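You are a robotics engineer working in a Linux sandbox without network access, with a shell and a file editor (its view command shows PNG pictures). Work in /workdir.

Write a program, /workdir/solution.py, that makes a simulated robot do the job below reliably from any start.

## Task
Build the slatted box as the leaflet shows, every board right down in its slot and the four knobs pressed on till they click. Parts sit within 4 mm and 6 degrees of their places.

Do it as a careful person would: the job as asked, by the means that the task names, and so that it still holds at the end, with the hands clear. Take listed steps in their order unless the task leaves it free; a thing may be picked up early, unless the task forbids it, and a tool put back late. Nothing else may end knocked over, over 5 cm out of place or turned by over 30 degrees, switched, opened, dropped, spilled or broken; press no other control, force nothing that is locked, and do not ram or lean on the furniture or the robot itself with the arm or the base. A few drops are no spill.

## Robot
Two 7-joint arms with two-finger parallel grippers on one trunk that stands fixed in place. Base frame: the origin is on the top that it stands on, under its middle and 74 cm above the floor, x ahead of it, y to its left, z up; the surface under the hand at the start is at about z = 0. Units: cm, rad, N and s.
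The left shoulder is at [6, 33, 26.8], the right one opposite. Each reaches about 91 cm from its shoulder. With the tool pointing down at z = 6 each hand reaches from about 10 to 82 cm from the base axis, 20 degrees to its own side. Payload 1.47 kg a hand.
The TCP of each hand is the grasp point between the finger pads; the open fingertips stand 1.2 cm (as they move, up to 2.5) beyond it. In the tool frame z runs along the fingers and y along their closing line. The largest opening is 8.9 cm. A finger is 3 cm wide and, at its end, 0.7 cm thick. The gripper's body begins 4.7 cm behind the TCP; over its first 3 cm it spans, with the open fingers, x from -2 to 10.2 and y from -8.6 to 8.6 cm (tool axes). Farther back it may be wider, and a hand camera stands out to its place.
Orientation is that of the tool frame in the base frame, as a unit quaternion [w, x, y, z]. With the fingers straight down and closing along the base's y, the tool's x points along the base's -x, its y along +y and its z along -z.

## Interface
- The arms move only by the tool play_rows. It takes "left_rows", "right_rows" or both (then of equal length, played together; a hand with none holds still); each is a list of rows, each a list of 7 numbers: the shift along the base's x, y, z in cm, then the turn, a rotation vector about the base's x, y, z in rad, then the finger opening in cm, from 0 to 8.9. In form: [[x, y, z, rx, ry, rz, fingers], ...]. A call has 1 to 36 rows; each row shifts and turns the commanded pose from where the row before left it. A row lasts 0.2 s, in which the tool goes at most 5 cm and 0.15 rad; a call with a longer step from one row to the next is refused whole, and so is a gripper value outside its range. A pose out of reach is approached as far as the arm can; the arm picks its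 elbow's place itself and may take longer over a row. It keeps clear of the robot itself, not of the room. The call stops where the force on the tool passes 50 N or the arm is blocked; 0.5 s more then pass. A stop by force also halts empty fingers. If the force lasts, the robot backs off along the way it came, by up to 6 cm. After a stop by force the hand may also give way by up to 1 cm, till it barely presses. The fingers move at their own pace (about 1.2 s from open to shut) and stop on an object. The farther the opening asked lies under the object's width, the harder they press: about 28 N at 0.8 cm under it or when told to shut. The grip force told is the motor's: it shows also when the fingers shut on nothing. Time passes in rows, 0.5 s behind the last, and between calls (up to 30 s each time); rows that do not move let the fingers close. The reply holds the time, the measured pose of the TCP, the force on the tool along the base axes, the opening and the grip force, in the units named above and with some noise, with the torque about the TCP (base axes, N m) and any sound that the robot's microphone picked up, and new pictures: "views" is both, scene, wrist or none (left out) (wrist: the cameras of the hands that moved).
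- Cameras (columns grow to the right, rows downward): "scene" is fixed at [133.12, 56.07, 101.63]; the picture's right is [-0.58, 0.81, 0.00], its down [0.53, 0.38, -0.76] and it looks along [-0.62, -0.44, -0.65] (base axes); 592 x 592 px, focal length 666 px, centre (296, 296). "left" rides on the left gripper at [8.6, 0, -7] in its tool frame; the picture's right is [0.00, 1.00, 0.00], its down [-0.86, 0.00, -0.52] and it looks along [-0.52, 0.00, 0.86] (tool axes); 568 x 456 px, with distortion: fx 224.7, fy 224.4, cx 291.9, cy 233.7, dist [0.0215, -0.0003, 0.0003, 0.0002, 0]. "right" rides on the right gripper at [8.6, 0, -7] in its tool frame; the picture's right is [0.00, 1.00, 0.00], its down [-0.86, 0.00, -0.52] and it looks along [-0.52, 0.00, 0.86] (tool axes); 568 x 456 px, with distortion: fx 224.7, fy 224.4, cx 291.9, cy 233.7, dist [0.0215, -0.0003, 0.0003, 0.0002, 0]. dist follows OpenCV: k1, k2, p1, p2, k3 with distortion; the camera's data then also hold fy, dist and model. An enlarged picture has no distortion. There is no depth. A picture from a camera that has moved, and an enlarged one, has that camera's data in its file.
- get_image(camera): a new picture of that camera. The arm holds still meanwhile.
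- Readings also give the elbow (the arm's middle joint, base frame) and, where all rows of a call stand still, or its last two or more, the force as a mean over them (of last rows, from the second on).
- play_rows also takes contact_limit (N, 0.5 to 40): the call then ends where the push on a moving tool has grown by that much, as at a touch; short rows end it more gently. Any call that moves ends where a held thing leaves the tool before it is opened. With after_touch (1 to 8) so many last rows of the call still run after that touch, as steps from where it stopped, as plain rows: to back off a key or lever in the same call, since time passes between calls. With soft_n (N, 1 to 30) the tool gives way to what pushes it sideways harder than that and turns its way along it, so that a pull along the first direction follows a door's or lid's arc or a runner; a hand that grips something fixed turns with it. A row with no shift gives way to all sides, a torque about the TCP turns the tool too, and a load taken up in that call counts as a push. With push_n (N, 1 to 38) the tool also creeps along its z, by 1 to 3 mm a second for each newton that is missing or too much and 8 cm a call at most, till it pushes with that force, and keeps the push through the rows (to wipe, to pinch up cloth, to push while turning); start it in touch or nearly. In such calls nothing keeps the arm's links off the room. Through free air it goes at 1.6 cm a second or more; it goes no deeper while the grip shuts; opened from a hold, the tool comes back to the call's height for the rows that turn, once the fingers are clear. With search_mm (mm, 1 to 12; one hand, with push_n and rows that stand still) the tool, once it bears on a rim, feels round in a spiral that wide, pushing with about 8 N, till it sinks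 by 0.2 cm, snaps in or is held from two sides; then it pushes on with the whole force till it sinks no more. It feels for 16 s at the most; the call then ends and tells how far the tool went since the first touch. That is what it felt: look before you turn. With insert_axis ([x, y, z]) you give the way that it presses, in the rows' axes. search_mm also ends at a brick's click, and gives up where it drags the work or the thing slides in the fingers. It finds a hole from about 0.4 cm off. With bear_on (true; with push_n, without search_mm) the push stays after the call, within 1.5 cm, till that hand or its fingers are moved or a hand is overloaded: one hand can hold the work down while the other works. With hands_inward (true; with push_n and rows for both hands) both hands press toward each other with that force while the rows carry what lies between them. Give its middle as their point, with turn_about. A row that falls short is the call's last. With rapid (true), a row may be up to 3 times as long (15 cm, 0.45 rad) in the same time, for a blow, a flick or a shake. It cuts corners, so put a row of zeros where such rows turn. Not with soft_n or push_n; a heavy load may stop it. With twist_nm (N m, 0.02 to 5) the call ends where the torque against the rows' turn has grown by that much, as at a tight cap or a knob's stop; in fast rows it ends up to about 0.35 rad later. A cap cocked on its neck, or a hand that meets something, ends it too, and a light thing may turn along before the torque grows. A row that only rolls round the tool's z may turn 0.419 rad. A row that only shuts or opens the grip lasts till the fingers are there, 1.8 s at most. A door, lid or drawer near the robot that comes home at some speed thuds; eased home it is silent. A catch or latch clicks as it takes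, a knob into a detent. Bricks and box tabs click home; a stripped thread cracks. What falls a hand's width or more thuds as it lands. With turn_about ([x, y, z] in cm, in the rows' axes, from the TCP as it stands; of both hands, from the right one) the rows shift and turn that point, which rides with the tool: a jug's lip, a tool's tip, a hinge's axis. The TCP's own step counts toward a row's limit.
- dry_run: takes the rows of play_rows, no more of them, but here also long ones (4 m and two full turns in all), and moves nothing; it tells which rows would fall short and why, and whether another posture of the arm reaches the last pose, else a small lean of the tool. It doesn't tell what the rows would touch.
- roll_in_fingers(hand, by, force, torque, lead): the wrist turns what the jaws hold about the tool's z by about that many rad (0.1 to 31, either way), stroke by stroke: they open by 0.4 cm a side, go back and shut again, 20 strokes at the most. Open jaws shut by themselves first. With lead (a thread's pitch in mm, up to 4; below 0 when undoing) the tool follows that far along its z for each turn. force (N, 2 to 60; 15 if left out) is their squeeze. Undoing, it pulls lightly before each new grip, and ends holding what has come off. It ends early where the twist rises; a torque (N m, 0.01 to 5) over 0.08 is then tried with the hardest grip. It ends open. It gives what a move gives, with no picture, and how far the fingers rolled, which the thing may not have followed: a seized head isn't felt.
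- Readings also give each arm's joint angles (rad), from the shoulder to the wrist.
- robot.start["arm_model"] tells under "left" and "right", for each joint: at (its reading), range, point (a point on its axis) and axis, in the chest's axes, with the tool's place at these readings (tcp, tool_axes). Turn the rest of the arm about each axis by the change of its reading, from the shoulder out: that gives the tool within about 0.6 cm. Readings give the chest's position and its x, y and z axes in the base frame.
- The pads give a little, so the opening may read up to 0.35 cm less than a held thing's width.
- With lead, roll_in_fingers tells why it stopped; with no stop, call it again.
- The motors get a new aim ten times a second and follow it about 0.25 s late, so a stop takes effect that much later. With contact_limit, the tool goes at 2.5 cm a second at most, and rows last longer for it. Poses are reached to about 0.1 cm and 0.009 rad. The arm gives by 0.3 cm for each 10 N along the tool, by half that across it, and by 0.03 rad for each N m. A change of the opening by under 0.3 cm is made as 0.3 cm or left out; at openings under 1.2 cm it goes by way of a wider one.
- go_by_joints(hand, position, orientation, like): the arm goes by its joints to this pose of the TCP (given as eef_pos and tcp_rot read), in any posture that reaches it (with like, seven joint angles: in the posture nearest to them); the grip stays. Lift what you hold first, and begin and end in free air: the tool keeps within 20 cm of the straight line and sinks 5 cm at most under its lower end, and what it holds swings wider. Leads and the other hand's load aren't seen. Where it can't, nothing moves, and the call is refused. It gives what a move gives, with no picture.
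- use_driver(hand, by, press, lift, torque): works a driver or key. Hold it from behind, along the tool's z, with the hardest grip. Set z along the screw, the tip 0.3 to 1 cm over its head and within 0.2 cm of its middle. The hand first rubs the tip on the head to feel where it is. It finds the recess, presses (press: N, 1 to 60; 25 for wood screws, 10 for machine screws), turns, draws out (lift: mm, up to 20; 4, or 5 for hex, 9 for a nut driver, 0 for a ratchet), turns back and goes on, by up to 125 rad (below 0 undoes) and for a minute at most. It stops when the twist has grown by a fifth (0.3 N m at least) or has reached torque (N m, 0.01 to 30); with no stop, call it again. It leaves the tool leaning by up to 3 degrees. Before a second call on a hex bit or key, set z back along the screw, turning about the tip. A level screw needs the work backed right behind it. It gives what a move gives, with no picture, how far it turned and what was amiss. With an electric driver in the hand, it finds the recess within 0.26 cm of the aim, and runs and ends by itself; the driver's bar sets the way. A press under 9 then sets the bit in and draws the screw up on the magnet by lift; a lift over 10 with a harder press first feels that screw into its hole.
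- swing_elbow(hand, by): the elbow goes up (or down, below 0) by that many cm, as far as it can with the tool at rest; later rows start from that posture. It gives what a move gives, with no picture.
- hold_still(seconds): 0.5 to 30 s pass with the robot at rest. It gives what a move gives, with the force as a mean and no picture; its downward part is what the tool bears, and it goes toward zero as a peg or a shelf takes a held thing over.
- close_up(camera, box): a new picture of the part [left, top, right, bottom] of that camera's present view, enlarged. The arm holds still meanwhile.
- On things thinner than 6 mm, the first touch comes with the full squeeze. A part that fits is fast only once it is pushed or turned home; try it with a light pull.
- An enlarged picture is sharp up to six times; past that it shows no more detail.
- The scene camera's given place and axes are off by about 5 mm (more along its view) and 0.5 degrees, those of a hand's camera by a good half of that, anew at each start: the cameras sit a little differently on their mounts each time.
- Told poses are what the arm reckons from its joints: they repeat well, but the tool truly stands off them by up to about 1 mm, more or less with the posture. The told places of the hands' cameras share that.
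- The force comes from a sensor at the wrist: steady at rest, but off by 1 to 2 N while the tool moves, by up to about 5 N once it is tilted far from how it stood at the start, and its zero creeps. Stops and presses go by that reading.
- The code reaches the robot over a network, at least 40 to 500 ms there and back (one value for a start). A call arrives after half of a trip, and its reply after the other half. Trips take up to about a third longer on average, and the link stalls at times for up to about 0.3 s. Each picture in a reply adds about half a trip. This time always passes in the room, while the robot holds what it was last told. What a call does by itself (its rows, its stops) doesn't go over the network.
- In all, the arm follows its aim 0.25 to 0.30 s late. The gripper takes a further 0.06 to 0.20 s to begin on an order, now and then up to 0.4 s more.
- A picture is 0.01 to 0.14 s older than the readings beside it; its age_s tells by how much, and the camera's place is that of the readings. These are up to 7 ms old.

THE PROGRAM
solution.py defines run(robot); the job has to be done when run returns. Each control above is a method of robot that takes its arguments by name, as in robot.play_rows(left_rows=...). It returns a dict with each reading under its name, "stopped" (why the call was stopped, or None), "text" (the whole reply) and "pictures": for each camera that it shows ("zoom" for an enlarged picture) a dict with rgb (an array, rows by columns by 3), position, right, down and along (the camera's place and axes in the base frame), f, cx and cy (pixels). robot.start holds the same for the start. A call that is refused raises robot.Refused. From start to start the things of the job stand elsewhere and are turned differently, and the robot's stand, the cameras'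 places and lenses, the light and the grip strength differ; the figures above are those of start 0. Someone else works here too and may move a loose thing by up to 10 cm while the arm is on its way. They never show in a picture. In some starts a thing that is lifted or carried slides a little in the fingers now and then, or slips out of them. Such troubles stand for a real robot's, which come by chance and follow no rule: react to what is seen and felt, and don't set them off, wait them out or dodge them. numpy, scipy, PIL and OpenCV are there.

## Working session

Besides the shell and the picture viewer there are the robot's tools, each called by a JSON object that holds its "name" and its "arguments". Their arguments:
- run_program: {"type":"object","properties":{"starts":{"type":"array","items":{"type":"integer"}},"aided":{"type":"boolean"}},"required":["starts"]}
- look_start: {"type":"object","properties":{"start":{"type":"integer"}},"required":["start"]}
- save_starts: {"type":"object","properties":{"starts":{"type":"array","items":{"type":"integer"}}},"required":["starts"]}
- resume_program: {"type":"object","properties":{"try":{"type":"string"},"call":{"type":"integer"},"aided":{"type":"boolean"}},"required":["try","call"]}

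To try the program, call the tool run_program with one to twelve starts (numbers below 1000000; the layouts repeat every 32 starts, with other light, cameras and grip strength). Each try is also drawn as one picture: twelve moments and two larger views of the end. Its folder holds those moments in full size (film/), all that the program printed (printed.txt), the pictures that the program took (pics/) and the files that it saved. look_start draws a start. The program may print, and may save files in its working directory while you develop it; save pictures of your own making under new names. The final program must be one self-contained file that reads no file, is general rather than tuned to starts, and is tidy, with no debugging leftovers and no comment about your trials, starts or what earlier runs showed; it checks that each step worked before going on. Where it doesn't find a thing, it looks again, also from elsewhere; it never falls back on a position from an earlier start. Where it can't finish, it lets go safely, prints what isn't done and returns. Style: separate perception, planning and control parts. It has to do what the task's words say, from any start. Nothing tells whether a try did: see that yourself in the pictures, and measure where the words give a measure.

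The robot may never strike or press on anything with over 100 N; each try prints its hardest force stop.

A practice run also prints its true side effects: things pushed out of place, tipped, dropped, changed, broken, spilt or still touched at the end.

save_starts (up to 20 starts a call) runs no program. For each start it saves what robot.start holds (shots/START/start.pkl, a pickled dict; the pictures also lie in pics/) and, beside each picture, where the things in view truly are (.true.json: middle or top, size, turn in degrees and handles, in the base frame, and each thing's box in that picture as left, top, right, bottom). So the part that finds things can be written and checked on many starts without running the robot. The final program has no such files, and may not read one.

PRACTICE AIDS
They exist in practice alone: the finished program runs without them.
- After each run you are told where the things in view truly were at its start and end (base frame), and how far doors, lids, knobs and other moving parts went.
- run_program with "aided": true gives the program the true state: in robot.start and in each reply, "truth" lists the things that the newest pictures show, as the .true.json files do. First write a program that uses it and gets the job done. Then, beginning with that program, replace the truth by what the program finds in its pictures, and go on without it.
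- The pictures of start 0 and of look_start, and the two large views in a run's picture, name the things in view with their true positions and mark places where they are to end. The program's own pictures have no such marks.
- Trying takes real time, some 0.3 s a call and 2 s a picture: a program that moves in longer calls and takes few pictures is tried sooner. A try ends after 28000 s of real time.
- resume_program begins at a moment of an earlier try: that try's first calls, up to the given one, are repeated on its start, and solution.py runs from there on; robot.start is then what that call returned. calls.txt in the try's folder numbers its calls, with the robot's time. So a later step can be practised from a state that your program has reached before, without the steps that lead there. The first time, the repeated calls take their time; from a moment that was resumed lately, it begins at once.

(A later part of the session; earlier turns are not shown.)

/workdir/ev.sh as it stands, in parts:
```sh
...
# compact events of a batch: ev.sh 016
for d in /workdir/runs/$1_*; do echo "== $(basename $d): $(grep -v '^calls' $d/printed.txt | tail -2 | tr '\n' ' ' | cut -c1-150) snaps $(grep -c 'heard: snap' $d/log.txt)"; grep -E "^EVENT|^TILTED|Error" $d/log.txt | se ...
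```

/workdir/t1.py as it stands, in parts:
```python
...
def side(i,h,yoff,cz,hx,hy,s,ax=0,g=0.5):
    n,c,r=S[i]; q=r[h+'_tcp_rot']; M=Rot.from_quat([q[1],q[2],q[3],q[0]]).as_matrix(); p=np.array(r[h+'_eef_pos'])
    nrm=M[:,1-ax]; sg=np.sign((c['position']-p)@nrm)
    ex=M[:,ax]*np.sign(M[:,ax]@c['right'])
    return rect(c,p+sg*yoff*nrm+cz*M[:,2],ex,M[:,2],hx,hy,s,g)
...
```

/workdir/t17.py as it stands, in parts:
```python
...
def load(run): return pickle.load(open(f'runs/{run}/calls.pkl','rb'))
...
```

```bash
cd /workdir; for d in runs/021_*; do echo "== $d"; grep -E "^EVENT" $d/log.txt | grep -vE "heard: thud|left the tool" | sed -e "s/^EVENT //; s/'', //g; s/, ''//g; s/; the commanded pose.*//; s/stopped in row [0-9]* //; s/'//g; s/ERR(own axes).*tilt/tilt/" | grep -E "DROP|righting|dragging|FAIL|OK|rescue|seize|put" | cut -c1-100 | head -40 | tr '\n' ';'; echo; done
```

```text
== runs/021_start11
DROP knob [51.0, -25.0, 18.0];righting right lean 151 grasp tilt -114 world tilt 38 -> [36.0, -18.0, 1.0] lean 76 cost 38.0;righting right lean 155 grasp tilt 117 world tilt -38 -> [44.0, -6.0, 2.0] lean 79 cost 28.2;righting right lean 177 grasp tilt -140 world tilt 38 -> [36.0, -18.0, 2.0] lean 102 cost 36.2;righting right lean 115 grasp tilt -95 world tilt 20 -> [36.0, -18.0, 2.0] lean 57 cost 20.0;OK knob;DROP knob [39.0, -52.0, 18.0];OK knob;DROP green slat [60.0, -35.0, 25.0];rescue None 1s;dragging green slat (right, [58.5, -36.0, 5.5], 0, [1.6, 8.9, 0.0]);rescue None 2s;dragging green slat (right, [58.7, -35.3, 5.4], 0, [1.6, 8.9, 0.0]);rescue None 2s;dragging green slat (right, [58.9, -33.8, 5.4], 0, [1.6, 8.9, 0.0]);rescue None 2s;dragging green slat (right, [59.0, -33.8, 5.4], 0, [1.6, 8.9, 0.0]);rescue None 2s;dragging green slat (right, [58.9, -33.8, 5.4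], 0, [1.6, 8.9, 0.0]);rescue None 3s;dragging green slat (right, [59.0, -33.8, 5.4], 0, [1.6, 8.9, 0.0]);rescue None 3s;dragging green slat (right, [59.0, -33.7, 5.4], 0, [1.6, 8.9, 0.0]);rescue None 3s;dragging green slat (right, [59.0, -33.7, 5.4], 0, [4.5, 7.8, 0.0]);rescue None 3s;dragging green slat (right, [59.0, -33.7, 5.4], 0, [4.5, 7.8, 0.0]);FAIL green slat too many;DROP knob [45.0, -40.0, 18.0];righting right lean 176 grasp tilt -141 world tilt 38 -> [35.0, -12.0, 2.0] lean 103 cost 36.2;righting right lean 113 grasp tilt -113 world tilt -0 -> [36.0, -12.0, 2.0] lean 75 cost 25.1;righting right lean 153 grasp tilt 116 world tilt -38 -> [44.0, -6.0, 2.0] lean 78 cost 45.8;righting left lean 113 grasp tilt -93 world tilt 20 -> [36.0, 24.0, 2.0] lean 55 cost 20.4;OK knob;DROP end board [54.0, 11.0, 24.0];rescue left end board rims False tilt 5 roll -1 grasp [0.0, 0.0, 8.2] -> None [52.0, 14.0, 1.0] cost;OK end board;DROP post [56.0, 9.0, 24.0];rescue left post rims True tilt -21 roll -1 grasp [1.7, -0.0, 4.4] -> ([0.0, 0.0, 10.2], 0) [62.0, -;#763 put [post] -> False;
== runs/021_start14
DROP knob [62.0, 6.0, 18.0];righting left lean 2 grasp tilt 0 world tilt -0 -> [36.0, -0.0, 0.0] lean 2 cost 7.7;OK knob;DROP knob [44.0, 4.0, 18.0];righting None;dragging knob (left, [43.6, 6.6, 5.6], 0, [-3.8, -6.5, 0.0]);righting left lean 113 grasp tilt 93 world tilt -20 -> [36.0, -12.0, 2.0] lean 55 cost 36.9;righting left lean 156 grasp tilt -118 world tilt 38 -> [36.0, 6.0, 2.0] lean 80 cost 28.7;righting right lean 177 grasp tilt -139 world tilt 38 -> [36.0, -12.0, 2.0] lean 101 cost 35.6;#236 seize [knob] -> False;righting right lean 177 grasp tilt -139 world tilt 38 -> [36.0, -12.0, 2.0] lean 101 cost 35.6;righting right lean 115 grasp tilt -95 world tilt 20 -> [36.0,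 -12.0, 2.0] lean 57 cost 20.2;OK knob;#348 seize [green slat] -> False;#368 seize [green slat] -> False;#388 seize [green slat] -> False;#408 seize [green slat] -> False;#428 seize [green slat] -> False;#448 seize [green slat] -> False;#468 seize [green slat] -> False;#488 seize [green slat] -> False;#508 seize [green slat] -> False;#528 seize [green slat] -> False;FAIL green slat too many;DROP knob [43.0, -5.0, 18.0];OK knob;DROP end board [53.0, 25.0, 25.0];rescue None 1s;dragging end board (left, [61.8, 26.9, 5.6], 0, [6.9, 5.8, 0.0]);rescue None 1s;dragging end board (left, [61.7, 27.2, 4.4], 0, [8.5, 3.1, 0.0]);rescue None 1s;dragging end board (left, [68.6, 29.8, 3.4], 10, [7.0, -2.6, 0.0]);rescue None 0s;dragging end board (left, [51.3, 40.2, 15.2], 0, [-9.0, 0.0, 0.0]);rescue None 0s;dragging end board None;FAIL end board no plan;DROP post [66.0, 15.0, 25.0];rescue left post rims True tilt 1 roll -0 grasp [1.3, 0.0, 2.9] -> ([0.0, 0.0, 9.4], 0) [49.0, 2.0, ;
== runs/021_start17
DROP knob [46.0, -38.0, 18.0];OK knob;DROP knob [67.0, -12.0, 18.0];righting right lean 112 grasp tilt -74 world tilt 38 -> [35.0, -24.0, 1.0] lean 36 cost 14.7;OK knob;DROP green slat [60.0, -30.0, 24.0];rescue left green slat rims True tilt 41 roll 4 grasp [-6.0, -2.7, 2.3] -> ([3.2, 0.0, 4.7], 0) [60.;OK green slat;DROP knob [57.0, -15.0, 18.0];righting right lean 2 grasp tilt 0 world tilt 0 -> [36.0, 6.0, 0.0] lean 2 cost 0.0;OK knob;DROP end board [49.0, 12.0, 25.0];rescue left end board rims True tilt -0 roll -0 grasp [0.7, 2.0, 2.8] -> ([-4.0, 0.0, 8.2], 10) [46.;OK end board;DROP post [65.0, 8.0, 25.0];rescue left post rims True tilt 23 roll 2 grasp [1.3, -0.0, 2.9] -> ([0.0, 0.0, 10.2], 0) [55.0, -16;rescue left post rims False tilt -0 roll -0 grasp [0.0, 0.0, 9.4] -> None [62.0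, 30.0, 1.0] cost 0.0;OK post;DROP divider [48.0, 19.0, 24.0];FAIL divider a divider has fallen and cant be found;
== runs/021_start2
DROP knob [58.0, -3.0, 18.0];righting left lean 1 grasp tilt 0 world tilt -0 -> [36.0, -0.0, 0.0] lean 1 cost 0.1;OK knob;DROP knob [52.0, 1.0, 18.0];righting left lean 4 grasp tilt -4 world tilt 0 -> [36.0, 0.0, 0.0] lean 1 cost 0.0;OK knob;DROP green slat [55.0, -24.0, 24.0];rescue left green slat rims True tilt 29 roll -1 grasp [0.0, 2.7, 2.3] -> ([5.2, 0.0, 4.7], 0) [54.0;OK green slat;DROP knob [43.0, 2.0, 18.0];OK knob;DROP end board [50.0, 16.0, 24.0];rescue left end board rims True tilt -14 roll 0 grasp [0.7, 2.0, 2.8] -> ([-4.0, 0.0, 8.2], 10) [46.;OK end board;DROP post [69.0, -2.0, 24.0];FAIL post a post has fallen and cant be found;DROP divider [47.0, 23.0, 25.0];FAIL divider a divider has fallen and cant be found;
== runs/021_start20
DROP knob [47.0, -12.0, 18.0];OK knob;DROP knob [60.0, -9.0, 18.0];righting right lean 1 grasp tilt 0 world tilt 0 -> [44.0, 12.0, 0.0] lean 1 cost 0.0;OK knob;DROP green slat [63.0, 4.0, 24.0];rescue None 0s;dragging green slat (right, [64.1, 8.4, 3.6], 20, [-3.4, 2.9, 0.0]);rescue left green slat rims True tilt 19 roll -0 grasp [3.0, 2.6, 2.3] -> ([-3.2, 0.0, 4.7], 0) [60.;#193 seize [green slat] -> False;rescue None 0s;dragging green slat (right, [60.3, 10.5, 3.6], 20, [-2.3, 1.9, 0.0]);rescue left green slat rims True tilt 20 roll -1 grasp [6.0, 2.6, 2.3] -> ([-3.2, 0.0, 4.7], 0) [60.;#241 seize [green slat] -> False;rescue left green slat rims True tilt 19 roll -2 grasp [6.0, 2.6, 2.3] -> ([-3.2, 0.0, 4.7], 0) [60.;#264 seize [green slat] -> False;rescue left green slat rims True tilt 20 roll -0 grasp [6.0, 2.6, 2.3] -> ([-3.2, 0.0, 4.7], 0) [60.;OK green slat;DROP knob [70.0, 1.0, 18.0];righting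 left lean 1 grasp tilt 20 world tilt 20 -> [45.0, -13.0, 0.0] lean 1 cost 9.3;OK knob;DROP end board [51.0, 10.0, 25.0];rescue None 0s;dragging end board (right, [53.0, 14.8, 4.7], 10, [2.8, -1.0, 0.0]);rescue None 0s;dragging end board (left, [55.5, 13.4, 4.6], 0, [-1.4, 0.5, 0.0]);rescue None 0s;dragging end board (right, [54.8, 13.8, 4.9], 20, [5.6, -2.1, 0.0]);rescue None 0s;dragging end board (left, [59.9, 11.8, 4.6], 0, [1.4, -0.5, 0.0]);rescue None 0s;dragging end board (left, [61.4, 11.5, 4.5], 0, [1.4, -0.5, 0.0]);rescue None 0s;dragging end board (left, [63.4, 11.2, 4.5], 10, [9.0, 0.0, 0.0]);rescue None 1s;dragging end board (left, [71.1, 10.8, 3.5], 20, [5.6, 2.1, 0.0]);rescue None 0s;dragging end board None;FAIL end board no plan;DROP post [56.0, 18.0, 25.0];
== runs/021_start23
DROP knob [36.0, -13.0, 18.0];OK knob;DROP knob [50.0, 4.0, 18.0];righting left lean 1 grasp tilt 0 world tilt -0 -> [36.0, 18.0, 0.0] lean 1 cost 3.9;OK knob;DROP green slat [52.0, -20.0, 24.0];rescue right green slat rims False tilt 25 roll 46 grasp [3.2, 0.0, 4.7] -> None [49.0, -36.0, 1.0] ;rescue left green slat rims True tilt 22 roll -1 grasp [-6.0, 2.6, 2.3] -> ([3.2, 0.0, 4.7], 0) [49.;OK green slat;DROP knob [42.0, 6.0, 18.0];righting right lean 0 grasp tilt 0 world tilt -0 -> [60.0, -24.0, 0.0] lean 0 cost 0.0;OK knob;DROP end board [47.0, -13.0, 24.0];rescue left end board rims False tilt -14 roll -1 grasp [4.0, 0.0, 8.2] -> None [57.0, 22.0, 1.0] co;rescue left end board rims False tilt -0 roll -0 grasp [0.0, 0.0, 8.2] -> None [57.0, 22.0, 1.0] cos;OK end board;DROP post [57.0, 12.0, 25.0];rescue None 0s;dragging post (left, [65.4, 15.7, 6.7], 10, [7.0, -2.6, 0.0]);FAIL post a post has fallen and cant be found;DROP divider [50.0, 3.0, 25.0];rescue left divider rims True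 tilt -0 roll 0 grasp [-4.9, 1.3, 5.2] -> ([0.0, 0.0, 8.2], 0) [47.0, -;OK divider;
== runs/021_start5
DROP knob [49.0, -16.0, 18.0];righting right lean 4 grasp tilt -1 world tilt -0 -> [36.0, 0.0, 0.0] lean 4 cost 3.0;OK knob;DROP knob [42.0, -14.0, 18.0];righting left lean 2 grasp tilt 2 world tilt 0 -> [36.0, -0.0, 0.0] lean 1 cost 0.0;OK knob;DROP green slat [57.0, -8.0, 24.0];rescue None 4s;dragging green slat (right, [61.3, -8.1, 4.6], 10, [9.0, 0.0, 0.0]);rescue None 3s;dragging green slat (right, [68.9, -8.1, 3.6], 20, [3.0, 5.2, 0.0]);rescue None 2s;dragging green slat (left, [60.7, 35.3, 10.0], 0, [8.5, -3.1, 0.0]);rescue None 2s;dragging green slat None;FAIL green slat no plan;DROP knob [39.0, -6.0, 18.0];OK knob;DROP end board [49.0, -14.0, 24.0];rescue right end board rims False tilt -0 roll -0 grasp [0.0, 0.0, 8.2] -> None [45.0, 11.0, 1.0] co;OK end board;DROP post [55.0, -7.0, 24.0];rescue right post rims True tilt 0 roll 0 grasp [0.0, 1.3, 2.9] -> ([0.0, 0.0, 9.4], 0) [49.0, 32.0,;OK post;DROP divider [50.0, -8.0, 24.0];rescue left divider rims True tilt -0 roll -0 grasp [-4.9, 1.3, 5.2] -> ([0.0, 0.0, 8.2], 0) [50.0, ;OK divider;
== runs/021_start8
DROP knob [46.0, -28.0, 18.0];OK knob;DROP knob [50.0, -30.0, 18.0];righting right lean 111 grasp tilt -73 world tilt 38 -> [36.0, -13.0, 1.0] lean 35 cost 14.6;OK knob;DROP green slat [59.0, -41.0, 24.0];rescue None 1s;dragging green slat (right, [62.0, -41.3, 5.9], 20, [1.5, 2.6, 0.0]);rescue None 2s;dragging green slat None;FAIL green slat no plan;DROP knob [39.0, -16.0, 18.0];OK knob;DROP end board [50.0, -2.0, 25.0];rescue right end board rims False tilt -0 roll 0 grasp [0.0, 0.0, 8.2] -> None [48.0, 3.0, 1.0] cost;OK end board;DROP post [53.0, 15.0, 25.0];rescue left post rims False tilt -0 roll 0 grasp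 [0.0, 0.0, 10.2] -> None [58.0, 30.0, 1.0] cost 0.5;OK post;DROP divider [54.0, -18.0, 24.0];rescue right divider rims True tilt 0 roll 1 grasp [-4.9, -1.3, 5.2] -> ([0.0, 0.0, 8.2], 0) [46.0, ;OK divider;
```

```bash
cd /workdir && cat slips.py | head -40; python slips.py 2>&1 | tail -40 | cut -c1-170
```

```text
import glob,re
for d in sorted(glob.glob('runs/0[01]*_start*/log.txt')):
    L=open(d).read().split('\n'); t0=None; kind=''; prev=0
    for l in L:
        if l.startswith('PLAN'): kind=' '.join(l.split()[2:4])[:10]
        m=re.match(r' #(\d+) t=(\S+) (\w) (\d+)x(\[.*?\]) g(\S+).*-> (\[.*?\]) .* op (\S+)/',l)
        if not m: continue
        t,op=float(m[2]),float(m[8])
        if m[6]=='0.0' and op>0.4 and t0 is None: t0=t; p0=m[7]; side=m[3]
        if t0 is not None and m[3]==side and (m[6]!='0.0' or op<0.3):
            if op<0.3 or 'left the tool' in l: print(d.split('/')[1],'#'+m[1],kind,'held %.0f s'%(t-t0),p0,'->',m[7],m[5],'thud' if 'thud' in l else '')
            t0=None
008_start5 #161 green slat held 2 s [64.65, -42.49, 5.44] -> [64.63, -42.51, 11.55] [0.0, 0.0, 14.33] 
016_start2 #190 green slat held 2 s [54.46, -5.45, 6.83] -> [54.47, -5.45, 12.13] [0.0, 0.0, 13.14] 
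016_start2 #254 cream slat held 44 s [51.76, -25.88, 5.4] -> [59.09, 8.4, 15.34] [0.0, 0.0, -7.0] thud
016_start35 #85 post [37.8 held 2 s [37.89, 35.03, 10.33] -> [37.91, 35.03, 17.74] [0.0, 0.0, 14.04] 
016_start35 #98 post [37.8 held 9 s [37.74, 34.97, 10.36] -> [45.06, 1.31, 17.66] [-0.01, 0.07, -10.4] thud
018_start60 #115 divider [5 held 10 s [52.38, 19.36, 8.96] -> [56.49, -3.35, 12.52] [-0.1, 0.0, -12.07] 
018_start61 #75 post [54.9 held 3 s [54.88, 47.57, 10.39] -> [54.8, 47.56, 22.54] [0.01, -0.0, 14.08] 
018_start61 #107 post [48.7 held 6 s [48.75, 48.13, 10.35] -> [48.58, 28.49, 24.52] [-0.25, -27.67, 0.0] thud
019_start1 #61 green slat held 4 s [58.61, 3.98, 4.02] -> [60.52, 4.59, 24.46] [0.0, 0.0, 13.71] 
019_start1 #237 post [59.4 held 38 s [36.03, 49.98, 32.0] -> [36.65, 48.46, 32.13] [16.92, -41.21, 4.21] thud
019_start13 #181 post [42.3 held 3 s [42.28, 20.95, 24.5] -> [42.39, 20.92, 15.06] [0.04, -0.04, -10.19] 
```

```bash
cd /workdir && cat pv.py seg.sh t27.py th.py; ./seg.sh 021_start14 338 352 200
```

```text
import pickle,sys,cv2,numpy as np
st,C=pickle.load(open(f'runs/{sys.argv[1]}/calls.pkl','rb'))
ims=[]
for k in sys.argv[2:]:
    im=cv2.imdecode(list(C[int(k)-1][2]['pictures'].values())[0]['rgb'],1)[:,:,::-1]; im=cv2.resize(im,(568,456)); cv2.putText(im,k,(5,25),0,.8,(0,0,255),2); ims.append(im)
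n=min(3,len(ims))
while len(ims)%n: ims.append(ims[0]*0)
cv2.imwrite('pics/pv.png',np.vstack([np.hstack(ims[i:i+n]) for i in range(0,len(ims),n)]))
#!/bin/bash
# seg.sh RUN a b [width]
awk -v a="^ #$2 " -v b="^ #$3 " '$0~a{p=1} $0~b{p=0} p' /workdir/runs/$1/log.txt | grep -v -E "close_up|^EVENT.*t=" | sed -e 's/stopped in row//; s/(right hand)//; s/(left hand)//; s/ el\[[^]]*\]//; s/ T\[[^]]*\]//; s/, /,/g; s/(own axes)//; s/ t=[0-9.]*//; s/contact_limit/cl/; s/moved/mv/' | cut -c1-${4:-190}
from t26 import *
for f in sys.argv[1:]:
    ok,vs,part,sc=case('runs/'+f+'.pkl'); t0=time.time(); w=dragging(sc.things,part)
    print(f,part.kind,part.middle.round(1),w and (w[0],w[1][:3,3].round(1),round(heading_of(w[1])),round(tilt_of(w[1])),w[2].round(1)),'%.0fs'%(time.time()-t0))
from dv import *
import glob,sys
def hunt(f):
    H=pickle.load(open(f,'rb')); vs=[]
    for d in H['views']:
        t=d['told']; cam=Camera(d['mount'],d['cast'])
        pic=dict(rgb=cv2.imdecode(d['rgb'],1),f=d['focal'],cx=d['centre'][0]+.5,cy=d['centre'][1]+.5,right=t[:3,0],down=t[:3,1],along=t[:3,2],position=t[:3,3])
        vs.append(View(cam,pic,[Thing('hand',p,[Solid(c,'hand') for c in cs]) for p,cs in d['blockers']]))
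    un=lambda k,p,pl: Thing(k,p,PLAIN_POST if pl else None)
    return vs,un(*H['part']),[un(*o) for o in H['others']],H['truth']
def hunts(kind,pat='runs/*/hunt*.pkl'):
    return [f for f in sorted(glob.glob(pat)) if kind in pickle.load(open(f,'rb'))['part'][0]]
 #338 r 1x[0.0,0.0,0.0] g0.0 {'hand': 'right','by': 30} -> [34.63,-10.08,24.95] F[-0.6,-0.6,-0.2] op 4.44/0 right hand out of reach,approached as far as the arm can: row 1 | hardest press of base,trun
   ranked [(1.0,[35.3,-12.2,1.3],[-0.0,-0.0,1.0]),(0.78,[35.2,-12.4,1.2],[-0.6,-0.8,0.3]),(0.78,[35.2,-12.4,1.2],[-0.5,-0.8,0.3]),(0.75,[35.2,-11.9,1.1],[-0.4,0.9,0.2])]
   ranked [(1.0,[35.3,-12.2,1.3],[0.0,-0.0,1.0]),(0.78,[35.2,-11.9,1.0],[-0.4,0.9,0.1]),(0.69,[35.2,-12.3,1.0],[-0.5,-0.7,-0.4]),(0.67,[35.1,-12.2,1.0],[-0.9,-0.2,-0.4])]
EVENT #340 find_fallen knob -> True [35.3,-12.1,1.2] lean 0  ERR [-0.02,0.06,-0.05] yaw 0.0 tilt 0/0.0 4s
EVENT OK knob
PLAN right green slat [60.4,-14.4,0.4] -> [55.3,16.9,1.8] tilt 20 grasp [3.2,0.0,5.1] cost 3.4
 #341 r 10x[27.19,-1.42,-0.45] g2.3  -> [35.98,-10.1,24.85] F[-0.7,-0.4,0.0] op 2.23/0 right hand out of reach,approached as far as the arm can: row 2 (row 2: joint 6,7 at its end (1 is at the shoulde
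 #342 r 1x[0.0,0.0,0.0] g0.0 {'hand': 'right','by': 30} -> [35.97,-10.1,24.86] F[-0.6,-0.3,-0.1] op 2.23/0 right hand out of reach,approached as far as the arm can: row 1 | hardest press of base,trunk
   fit slat holder(5) mv [-0.13,-0.08,0.06] rot [-0.2,-0.13,-0.1] met 156/160=0.98 at [62.3,-15.47,0.06] 63.7
   fit green slat(1) mv [-0.0,0.02,0.01] rot [0.43,0.04,-0.0] met 37/38=0.97 at [60.39,-14.53,0.56] 63.7 ERR [-0.22,-0.1,0.06] yaw -0.3 tilt 0/0.2
   grooves None yaw None truth [76.0]
   grooves None yaw None truth [166.0]
   grooves None yaw None truth [166.0]
   grooves None yaw None truth [-104.0]
 #344 r 24x[25.87,-1.59,-13.67] g2.3  -> [36.76,-10.16,24.87] F[-0.9,-0.5,-0.1] op 2.23/0 right hand out of reach,approached as far as the arm can: row 2 (row 2: joint 6,7 at its end (1 is at the shou
 #345 r 11x[-0.02,0.01,-5.5] g2.3 {'cl': 6} -> [36.78,-10.1,19.31] F[-0.5,-0.7,0.0] op 2.23/0 hardest press of base,trunk or arm so far: 33 N | stops so far: 1
 #346 r 1x[0.0,0.0,0.0] g0.0  -> [36.78,-10.1,19.34] F[-0.3,-0.5,0.0] op 0.00/23 hardest press of base,trunk or arm so far: 33 N | stops so far: 1
 #347 r 1x[0.0,0.0,0.0] g2.3  -> [36.78,-10.1,19.33] F[-0.2,-0.6,0.0] op 2.28/0 hardest press of base,trunk or arm so far: 33 N | stops so far: 1
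 #348 r 15x[25.12,-1.6,5.16] g2.3  -> [41.05,-10.33,20.27] F[-0.7,-0.6,-0.5] op 2.28/0 right hand out of reach,approached as far as the arm can: row 4 (row 4: joint 6,7 at its end (1 is at the shoulde
EVENT #348 seize ['','green slat','',''] -> False
 #349 r 5x[0.0,0.0,4.23] g2.3  -> [40.84,-10.3,22.85] F[-0.5,-0.2,-0.3] op 2.28/0 right hand out of reach,approached as far as the arm can: row 4 (row 4: joint 6,7 at its end (1 is at the shoulder); s
 #350 r 12x[10.44,-3.11,1.08] g2.3  -> [51.32,-13.4,23.9] F[-0.2,-0.3,-0.3] op 2.28/0 hardest press of base,trunk or arm so far: 33 N | stops so far: 1
 #351 r 1x[0.0,0.0,0.0] g0.0 {'hand': 'right','by': 30} -> [51.32,-13.36,23.98] F[0.1,-0.3,-0.3] op 2.28/0 right hand out of reach,approached as far as the arm can: row 1 | hardest press of base,trunk
```

```bash
cd /workdir && grep -E "^ #(32[0-9]|33[0-9]|34[12]) " runs/021_start14/log.txt | grep -v close_up | sed -e 's/ F\[[^]]*\]//; s/ T\[[^]]*\]//' | cut -c1-420; python - <<'EOF'
import pickle
st,C=pickle.load(open('runs/021_start14/calls.pkl','rb'))
for i in list(range(318,343)):
    n,kw,r=C[i-1]
    if 'right_joint angles' in r: print(i,n,r['right_joint angles'],r['right_eef_pos'],r['right_tcp_rot'])
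print([j['range'] for j in st['arm_model']['right']['joints']] if 'joints' in st['arm_model']['right'] else st['arm_model']['right'])
EOF
```

```text
 #320 t=806.0 r 6x[0.0, 0.0, 6.5] g4.5  -> [35.53, -12.15, 22.45] op 4.44/0 el[29.0, -30.0, 45.0] right hand out of reach, approached as far as the arm can: row 5 (row 5: joint 5, 6 at its end (1 is at the shoulder); short by 1.2 cm and 0.0 rad) | hardest press of base, trunk or arm so far: 33 N | stops so far: 1
 #321 t=809.3 r 11x[1.01, -1.34, 2.55] g4.5  -> [36.52, -13.5, 24.99] op 4.44/0 el[13.0, -29.0, 56.0] hardest press of base, trunk or arm so far: 33 N | stops so far: 1
 #322 t=810.5 r 1x[0.0, 0.0, 0.0] g0.0 {'hand': 'right', 'by': 30} -> [36.54, -13.5, 25.0] op 4.44/0 el[13.0, -29.0, 56.0] right hand out of reach, approached as far as the arm can: row 1 | hardest press of base, trunk or arm so far: 33 N | stops so far: 1
 #324 t=815.3 r 13x[-1.43, 1.95, 0.0] g4.5  -> [35.1, -11.53, 24.93] op 4.44/0 el[21.0, -42.0, 51.0] hardest press of base, trunk or arm so far: 33 N | stops so far: 1
 #325 t=816.9 r 1x[0.0, 0.0, 0.0] g0.0 {'hand': 'right', 'by': 30} -> [35.07, -11.53, 24.94] op 4.44/0 el[13.0, -37.0, 56.0] right hand out of reach, approached as far as the arm can: row 1 | hardest press of base, trunk or arm so far: 33 N | stops so far: 1
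 #326 t=819.8 r 12x[-1.26, 1.77, 0.06] g4.5  -> [34.04, -10.09, 25.02] op 4.44/0 el[33.0, -41.0, 36.0] right hand out of reach, approached as far as the arm can: row 10 (row 10: joint 6, 7 at its end (1 is at the shoulder); short by 0.1 cm and 0.07 rad) | hardest press of base, trunk or arm so far: 33 N | stops so far: 1
 #327 t=821.0 r 1x[0.0, 0.0, 0.0] g0.0 {'hand': 'right', 'by': 30} -> [34.04, -10.1, 24.98] op 4.44/0 el[33.0, -41.0, 36.0] right hand out of reach, approached as far as the arm can: row 1 | hardest press of base, trunk or arm so far: 33 N | stops so far: 1
 #330 t=829.6 r 12x[1.66, -1.78, 0.01] g4.5  -> [35.69, -11.9, 25.0] op 4.44/0 el[25.0, -42.0, 48.0] hardest press of base, trunk or arm so far: 33 N | stops so far: 1
 #331 t=831.4 r 1x[0.0, 0.0, 0.0] g0.0 {'hand': 'right', 'by': 30} -> [35.66, -11.89, 25.03] op 4.44/0 el[12.0, -35.0, 56.0] right hand out of reach, approached as far as the arm can: row 1 | hardest press of base, trunk or arm so far: 33 N | stops so far: 1
 #332 t=834.5 r 11x[1.53, -1.6, -0.03] g4.5  -> [37.22, -13.44, 24.99] op 4.44/0 el[9.0, -24.0, 55.0] hardest press of base, trunk or arm so far: 33 N | stops so far: 1
 #333 t=835.7 r 1x[0.0, 0.0, 0.0] g0.0 {'hand': 'right', 'by': 30} -> [37.21, -13.42, 24.99] op 4.44/0 el[9.0, -24.0, 55.0] right hand out of reach, approached as far as the arm can: row 1 | hardest press of base, trunk or arm so far: 33 N | stops so far: 1
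 #335 t=839.8 r 13x[-1.41, 1.92, 0.01] g4.5  -> [35.76, -11.59, 25.03] op 4.44/0 el[15.0, -38.0, 55.0] hardest press of base, trunk or arm so far: 33 N | stops so far: 1
 #336 t=841.1 r 1x[0.0, 0.0, 0.0] g0.0 {'hand': 'right', 'by': 30} -> [35.75, -11.54, 25.05] op 4.44/0 el[13.0, -37.0, 55.0] right hand out of reach, approached as far as the arm can: row 1 | hardest press of base, trunk or arm so far: 33 N | stops so far: 1
 #337 t=844.0 r 12x[-1.24, 1.8, -0.05] g4.5  -> [34.63, -10.06, 24.94] op 4.44/0 el[33.0, -41.0, 36.0] right hand out of reach, approached as far as the arm can: row 10 (row 10: joint 6, 7 at its end (1 is at the shoulder); short by 0.1 cm and 0.087 rad) | hardest press of base, trunk or arm so far: 33 N | stops so far: 1
 #338 t=845.3 r 1x[0.0, 0.0, 0.0] g0.0 {'hand': 'right', 'by': 30} -> [34.63, -10.08, 24.95] op 4.44/0 el[33.0, -41.0, 36.0] right hand out of reach, approached as far as the arm can: row 1 | hardest press of base, trunk or arm so far: 33 N | stops so far: 1
 #341 t=856.6 r 10x[27.19, -1.42, -0.45] g2.3  -> [35.98, -10.1, 24.85] op 2.23/0 el[33.0, -41.0, 36.0] right hand out of reach, approached as far as the arm can: row 2 (row 2: joint 6, 7 at its end (1 is at the shoulder); short by 3.2 cm and 0.052 rad) | hardest press of base, trunk or arm so far: 33 N | stops so far: 1
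 #342 t=857.8 r 1x[0.0, 0.0, 0.0] g0.0 {'hand': 'right', 'by': 30} -> [35.97, -10.1, 24.86] op 2.23/0 el[33.0, -41.0, 36.0] right hand out of reach, approached as far as the arm can: row 1 | hardest press of base, trunk or arm so far: 33 N | stops so far: 1
318 play_rows [-0.017, 1.15, 0.792, 1.449, 2.786, -1.363, -2.344] [35.61, -12.07, 2.94] [0.002, 0.945, 0.001, -0.327]
319 play_rows [-0.084, 0.895, 0.925, 1.457, 2.923, -1.587, -2.29] [35.59, -12.07, 18.0] [0.002, 0.945, 0.001, -0.326]
320 play_rows [-0.017, 0.766, 0.789, 1.417, 3.06, -1.655, -2.381] [35.53, -12.15, 22.45] [-0.002, 0.946, 0.002, -0.324]
321 play_rows [-0.035, 0.122, 0.874, 1.911, 2.756, -1.161, -1.471] [36.52, -13.5, 24.99] [0.041, 0.935, -0.33, 0.123]
322 swing_elbow [-0.035, 0.122, 0.874, 1.909, 2.756, -1.161, -1.473] [36.54, -13.5, 25.0] [0.041, 0.935, -0.33, 0.123]
324 play_rows [-0.806, 0.691, 1.988, 2.136, 2.318, -1.185, -2.346] [35.1, -11.53, 24.93] [-0.045, 0.934, 0.334, 0.122]
325 swing_elbow [-1.18, 0.283, 2.035, 2.068, 2.786, -0.965, -2.82] [35.07, -11.53, 24.94] [-0.045, 0.934, 0.333, 0.123]
326 play_rows [-0.445, 1.354, 2.122, 2.084, 2.032, -1.655, -3.061] [34.04, -10.09, 25.02] [-0.098, 0.654, 0.745, 0.087]
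327 swing_elbow [-0.447, 1.353, 2.121, 2.086, 2.032, -1.655, -3.06] [34.04, -10.1, 24.98] [-0.098, 0.654, 0.745, 0.087]
330 play_rows [-0.677, 0.822, 1.984, 2.154, 2.154, -1.339, -1.958] [35.69, -11.9, 25.0] [-0.028, 0.967, 0.219, 0.128]
331 swing_elbow [-1.229, 0.211, 2.065, 2.053, 2.794, -0.969, -2.599] [35.66, -11.89, 25.03] [-0.028, 0.967, 0.22, 0.128]
332 play_rows [-1.415, -0.218, 2.019, 1.862, 3.079, -1.117, -1.806] [37.22, -13.44, 24.99] [0.044, 0.933, -0.335, 0.123]
333 swing_elbow [-1.415, -0.218, 2.019, 1.862, 3.079, -1.117, -1.806] [37.21, -13.42, 24.99] [0.044, 0.933, -0.334, 0.123]
335 play_rows [-1.023, 0.37, 1.943, 2.059, 2.662, -1.005, -2.704] [35.76, -11.59, 25.03] [-0.043, 0.935, 0.331, 0.122]
336 swing_elbow [-1.093, 0.305, 1.96, 2.049, 2.745, -0.981, -2.786] [35.75, -11.54, 25.05] [-0.042, 0.935, 0.329, 0.122]
337 play_rows [-0.449, 1.351, 2.112, 2.066, 2.028, -1.651, -3.063] [34.63, -10.06, 24.94] [-0.099, 0.662, 0.738, 0.088]
338 swing_elbow [-0.449, 1.347, 2.11, 2.066, 2.026, -1.651, -3.061] [34.63, -10.08, 24.95] [-0.098, 0.661, 0.738, 0.088]
341 play_rows [-0.454, 1.347, 2.096, 2.039, 2.004, -1.648, -3.067] [35.98, -10.1, 24.85] [-0.096, 0.674, 0.727, 0.094]
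342 swing_elbow [-0.454, 1.347, 2.098, 2.039, 2.004, -1.646, -3.067] [35.97, -10.1, 24.86] [-0.096, 0.674, 0.727, 0.094]
{'at': [0.83305, -0.33458, -0.19286, 2.1115, -0.0651, 1.36031, -2.47819], 'range': [[-3.05433, 3.05433], [-2.02458, 2.05949], [-3.05433, 3.05433], [-0.05236, 3.15905], [-3.05433, 3.05433], [-1.65806, 3.10669], [-3.05433, 3.05433]], 'point': [[6.0, -33.0, 0.0], [6.0, -33.0, 0.0], [-0.47, -40.12, 27.68], [3.55, -37.2, 29.37], [31.5, -15.95, 29.75], [31.5, -15.95, 29.75], [37.48, -11.27, 20.04]], 'axis': [[0.0, 0.0, 1.0], [-0.74, 0.6727, 0.0], [-0.2209, -0.243, 0.9445], [-0.6045, 0.7941, 0.063], [0.7699, 0.6027, -0.2098], [-0.6165, 0.7874, -0.0006], [-0.0004, -0.001, -1.0]], 'slides': [False, False, False, False, False, False, False], 'tcp': [37.48, -11.29, 5.06], 'tool_axes': [[-1.0, -0.0008, 0.0004], [-0.0008, 1.0, -0.001], [-0.0004, -0.001, -1.0]]}
```

```bash
cd /workdir && cat > t30.py <<'EOF'
import pickle,glob,sys,numpy as np
for d in sorted(glob.glob('runs/%s_*/calls.pkl'%sys.argv[1])):
    st,C=pickle.load(open(d,'rb')); o=d.split('/')[1]
    for side in('left','right'):
        J=np.array([r[side+'_joint angles'] for n,kw,r in C if side+'_joint angles' in r])
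        short=sum('out of reach' in r['text'] and n=='play_rows' and side+'_rows' in kw for n,kw,r in C)
        o+=' | %s j6min %.2f |j5|max %.2f j2 %.1f..%.1f |j3|max %.1f short %d'%(side[0],J[:,5].min(),abs(J[:,4]).max(),J[:,1].min(),J[:,1].max(),abs(J[:,2]).max(),short)
    print(o)
EOF
python t30.py 020; python t30.py 021
```

```text
020_start64 | l j6min 0.20 |j5|max 0.56 j2 -0.6..0.9 |j3|max 0.8 short 0 | r j6min 0.17 |j5|max 0.95 j2 -0.7..1.0 |j3|max 1.2 short 0
020_start65 | l j6min 0.30 |j5|max 0.42 j2 -0.6..0.7 |j3|max 0.6 short 0 | r j6min 0.25 |j5|max 0.44 j2 -0.7..0.7 |j3|max 0.8 short 0
020_start66 | l j6min 0.25 |j5|max 0.45 j2 -0.7..0.8 |j3|max 0.7 short 0 | r j6min 0.41 |j5|max 0.77 j2 -1.0..0.8 |j3|max 0.9 short 0
020_start67 | l j6min 0.29 |j5|max 0.59 j2 -0.8..0.7 |j3|max 0.8 short 0 | r j6min 0.16 |j5|max 0.57 j2 -0.7..0.9 |j3|max 0.8 short 0
020_start68 | l j6min 0.24 |j5|max 0.93 j2 -0.6..0.8 |j3|max 0.9 short 0 | r j6min 0.25 |j5|max 1.54 j2 -1.0..0.7 |j3|max 0.9 short 0
020_start69 | l j6min 0.24 |j5|max 0.65 j2 -0.7..0.9 |j3|max 0.7 short 0 | r j6min 0.38 |j5|max 0.56 j2 -0.7..0.6 |j3|max 1.1 short 0
020_start70 | l j6min -0.10 |j5|max 1.04 j2 -0.8..0.9 |j3|max 1.0 short 0 | r j6min 0.41 |j5|max 0.63 j2 -0.8..0.8 |j3|max 1.0 short 0
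020_start71 | l j6min 0.38 |j5|max 1.17 j2 -0.5..0.9 |j3|max 0.8 short 0 | r j6min 0.12 |j5|max 0.75 j2 -1.0..0.9 |j3|max 1.0 short 0
020_start72 | l j6min 0.51 |j5|max 0.62 j2 -0.6..0.7 |j3|max 0.8 short 0 | r j6min 0.39 |j5|max 0.69 j2 -0.8..0.8 |j3|max 0.9 short 0
020_start73 | l j6min 0.37 |j5|max 0.67 j2 -0.5..0.8 |j3|max 0.9 short 0 | r j6min 0.19 |j5|max 0.51 j2 -0.8..0.7 |j3|max 0.7 short 0
020_start74 | l j6min 0.21 |j5|max 0.51 j2 -1.1..0.8 |j3|max 0.9 short 0 | r j6min 0.12 |j5|max 0.74 j2 -0.9..0.8 |j3|max 0.8 short 0
020_start75 | l j6min 0.82 |j5|max 0.57 j2 -0.8..0.7 |j3|max 0.8 short 0 | r j6min 0.15 |j5|max 0.45 j2 -0.6..0.8 |j3|max 1.1 short 0
021_start11 | l j6min 0.28 |j5|max 1.07 j2 -0.9..0.8 |j3|max 0.8 short 0 | r j6min -0.67 |j5|max 1.55 j2 -1.1..1.1 |j3|max 2.3 short 0
021_start14 | l j6min 0.06 |j5|max 1.63 j2 -0.8..0.9 |j3|max 0.8 short 0 | r j6min -1.68 |j5|max 3.08 j2 -1.4..1.5 |j3|max 2.5 short 83
021_start17 | l j6min 0.07 |j5|max 0.96 j2 -0.9..1.1 |j3|max 0.9 short 0 | r j6min 0.11 |j5|max 0.94 j2 -0.9..0.9 |j3|max 0.9 short 0
021_start2 | l j6min -0.01 |j5|max 1.09 j2 -0.8..1.0 |j3|max 0.8 short 0 | r j6min 0.67 |j5|max 1.00 j2 -0.7..0.8 |j3|max 1.0 short 6
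021_start20 | l j6min 0.02 |j5|max 1.02 j2 -0.7..1.0 |j3|max 0.8 short 0 | r j6min -0.09 |j5|max 1.73 j2 -0.9..0.9 |j3|max 1.1 short 0
021_start23 | l j6min 0.38 |j5|max 1.03 j2 -0.7..0.9 |j3|max 0.7 short 0 | r j6min 0.58 |j5|max 0.92 j2 -0.8..1.1 |j3|max 1.3 short 0
021_start5 | l j6min 0.16 |j5|max 1.00 j2 -0.8..0.8 |j3|max 0.8 short 0 | r j6min 0.39 |j5|max 0.92 j2 -0.7..1.1 |j3|max 0.9 short 5
021_start8 | l j6min 0.72 |j5|max 0.93 j2 -0.8..0.7 |j3|max 0.8 short 0 | r j6min 0.22 |j5|max 1.03 j2 -0.7..1.0 |j3|max 0.9 short 12
```

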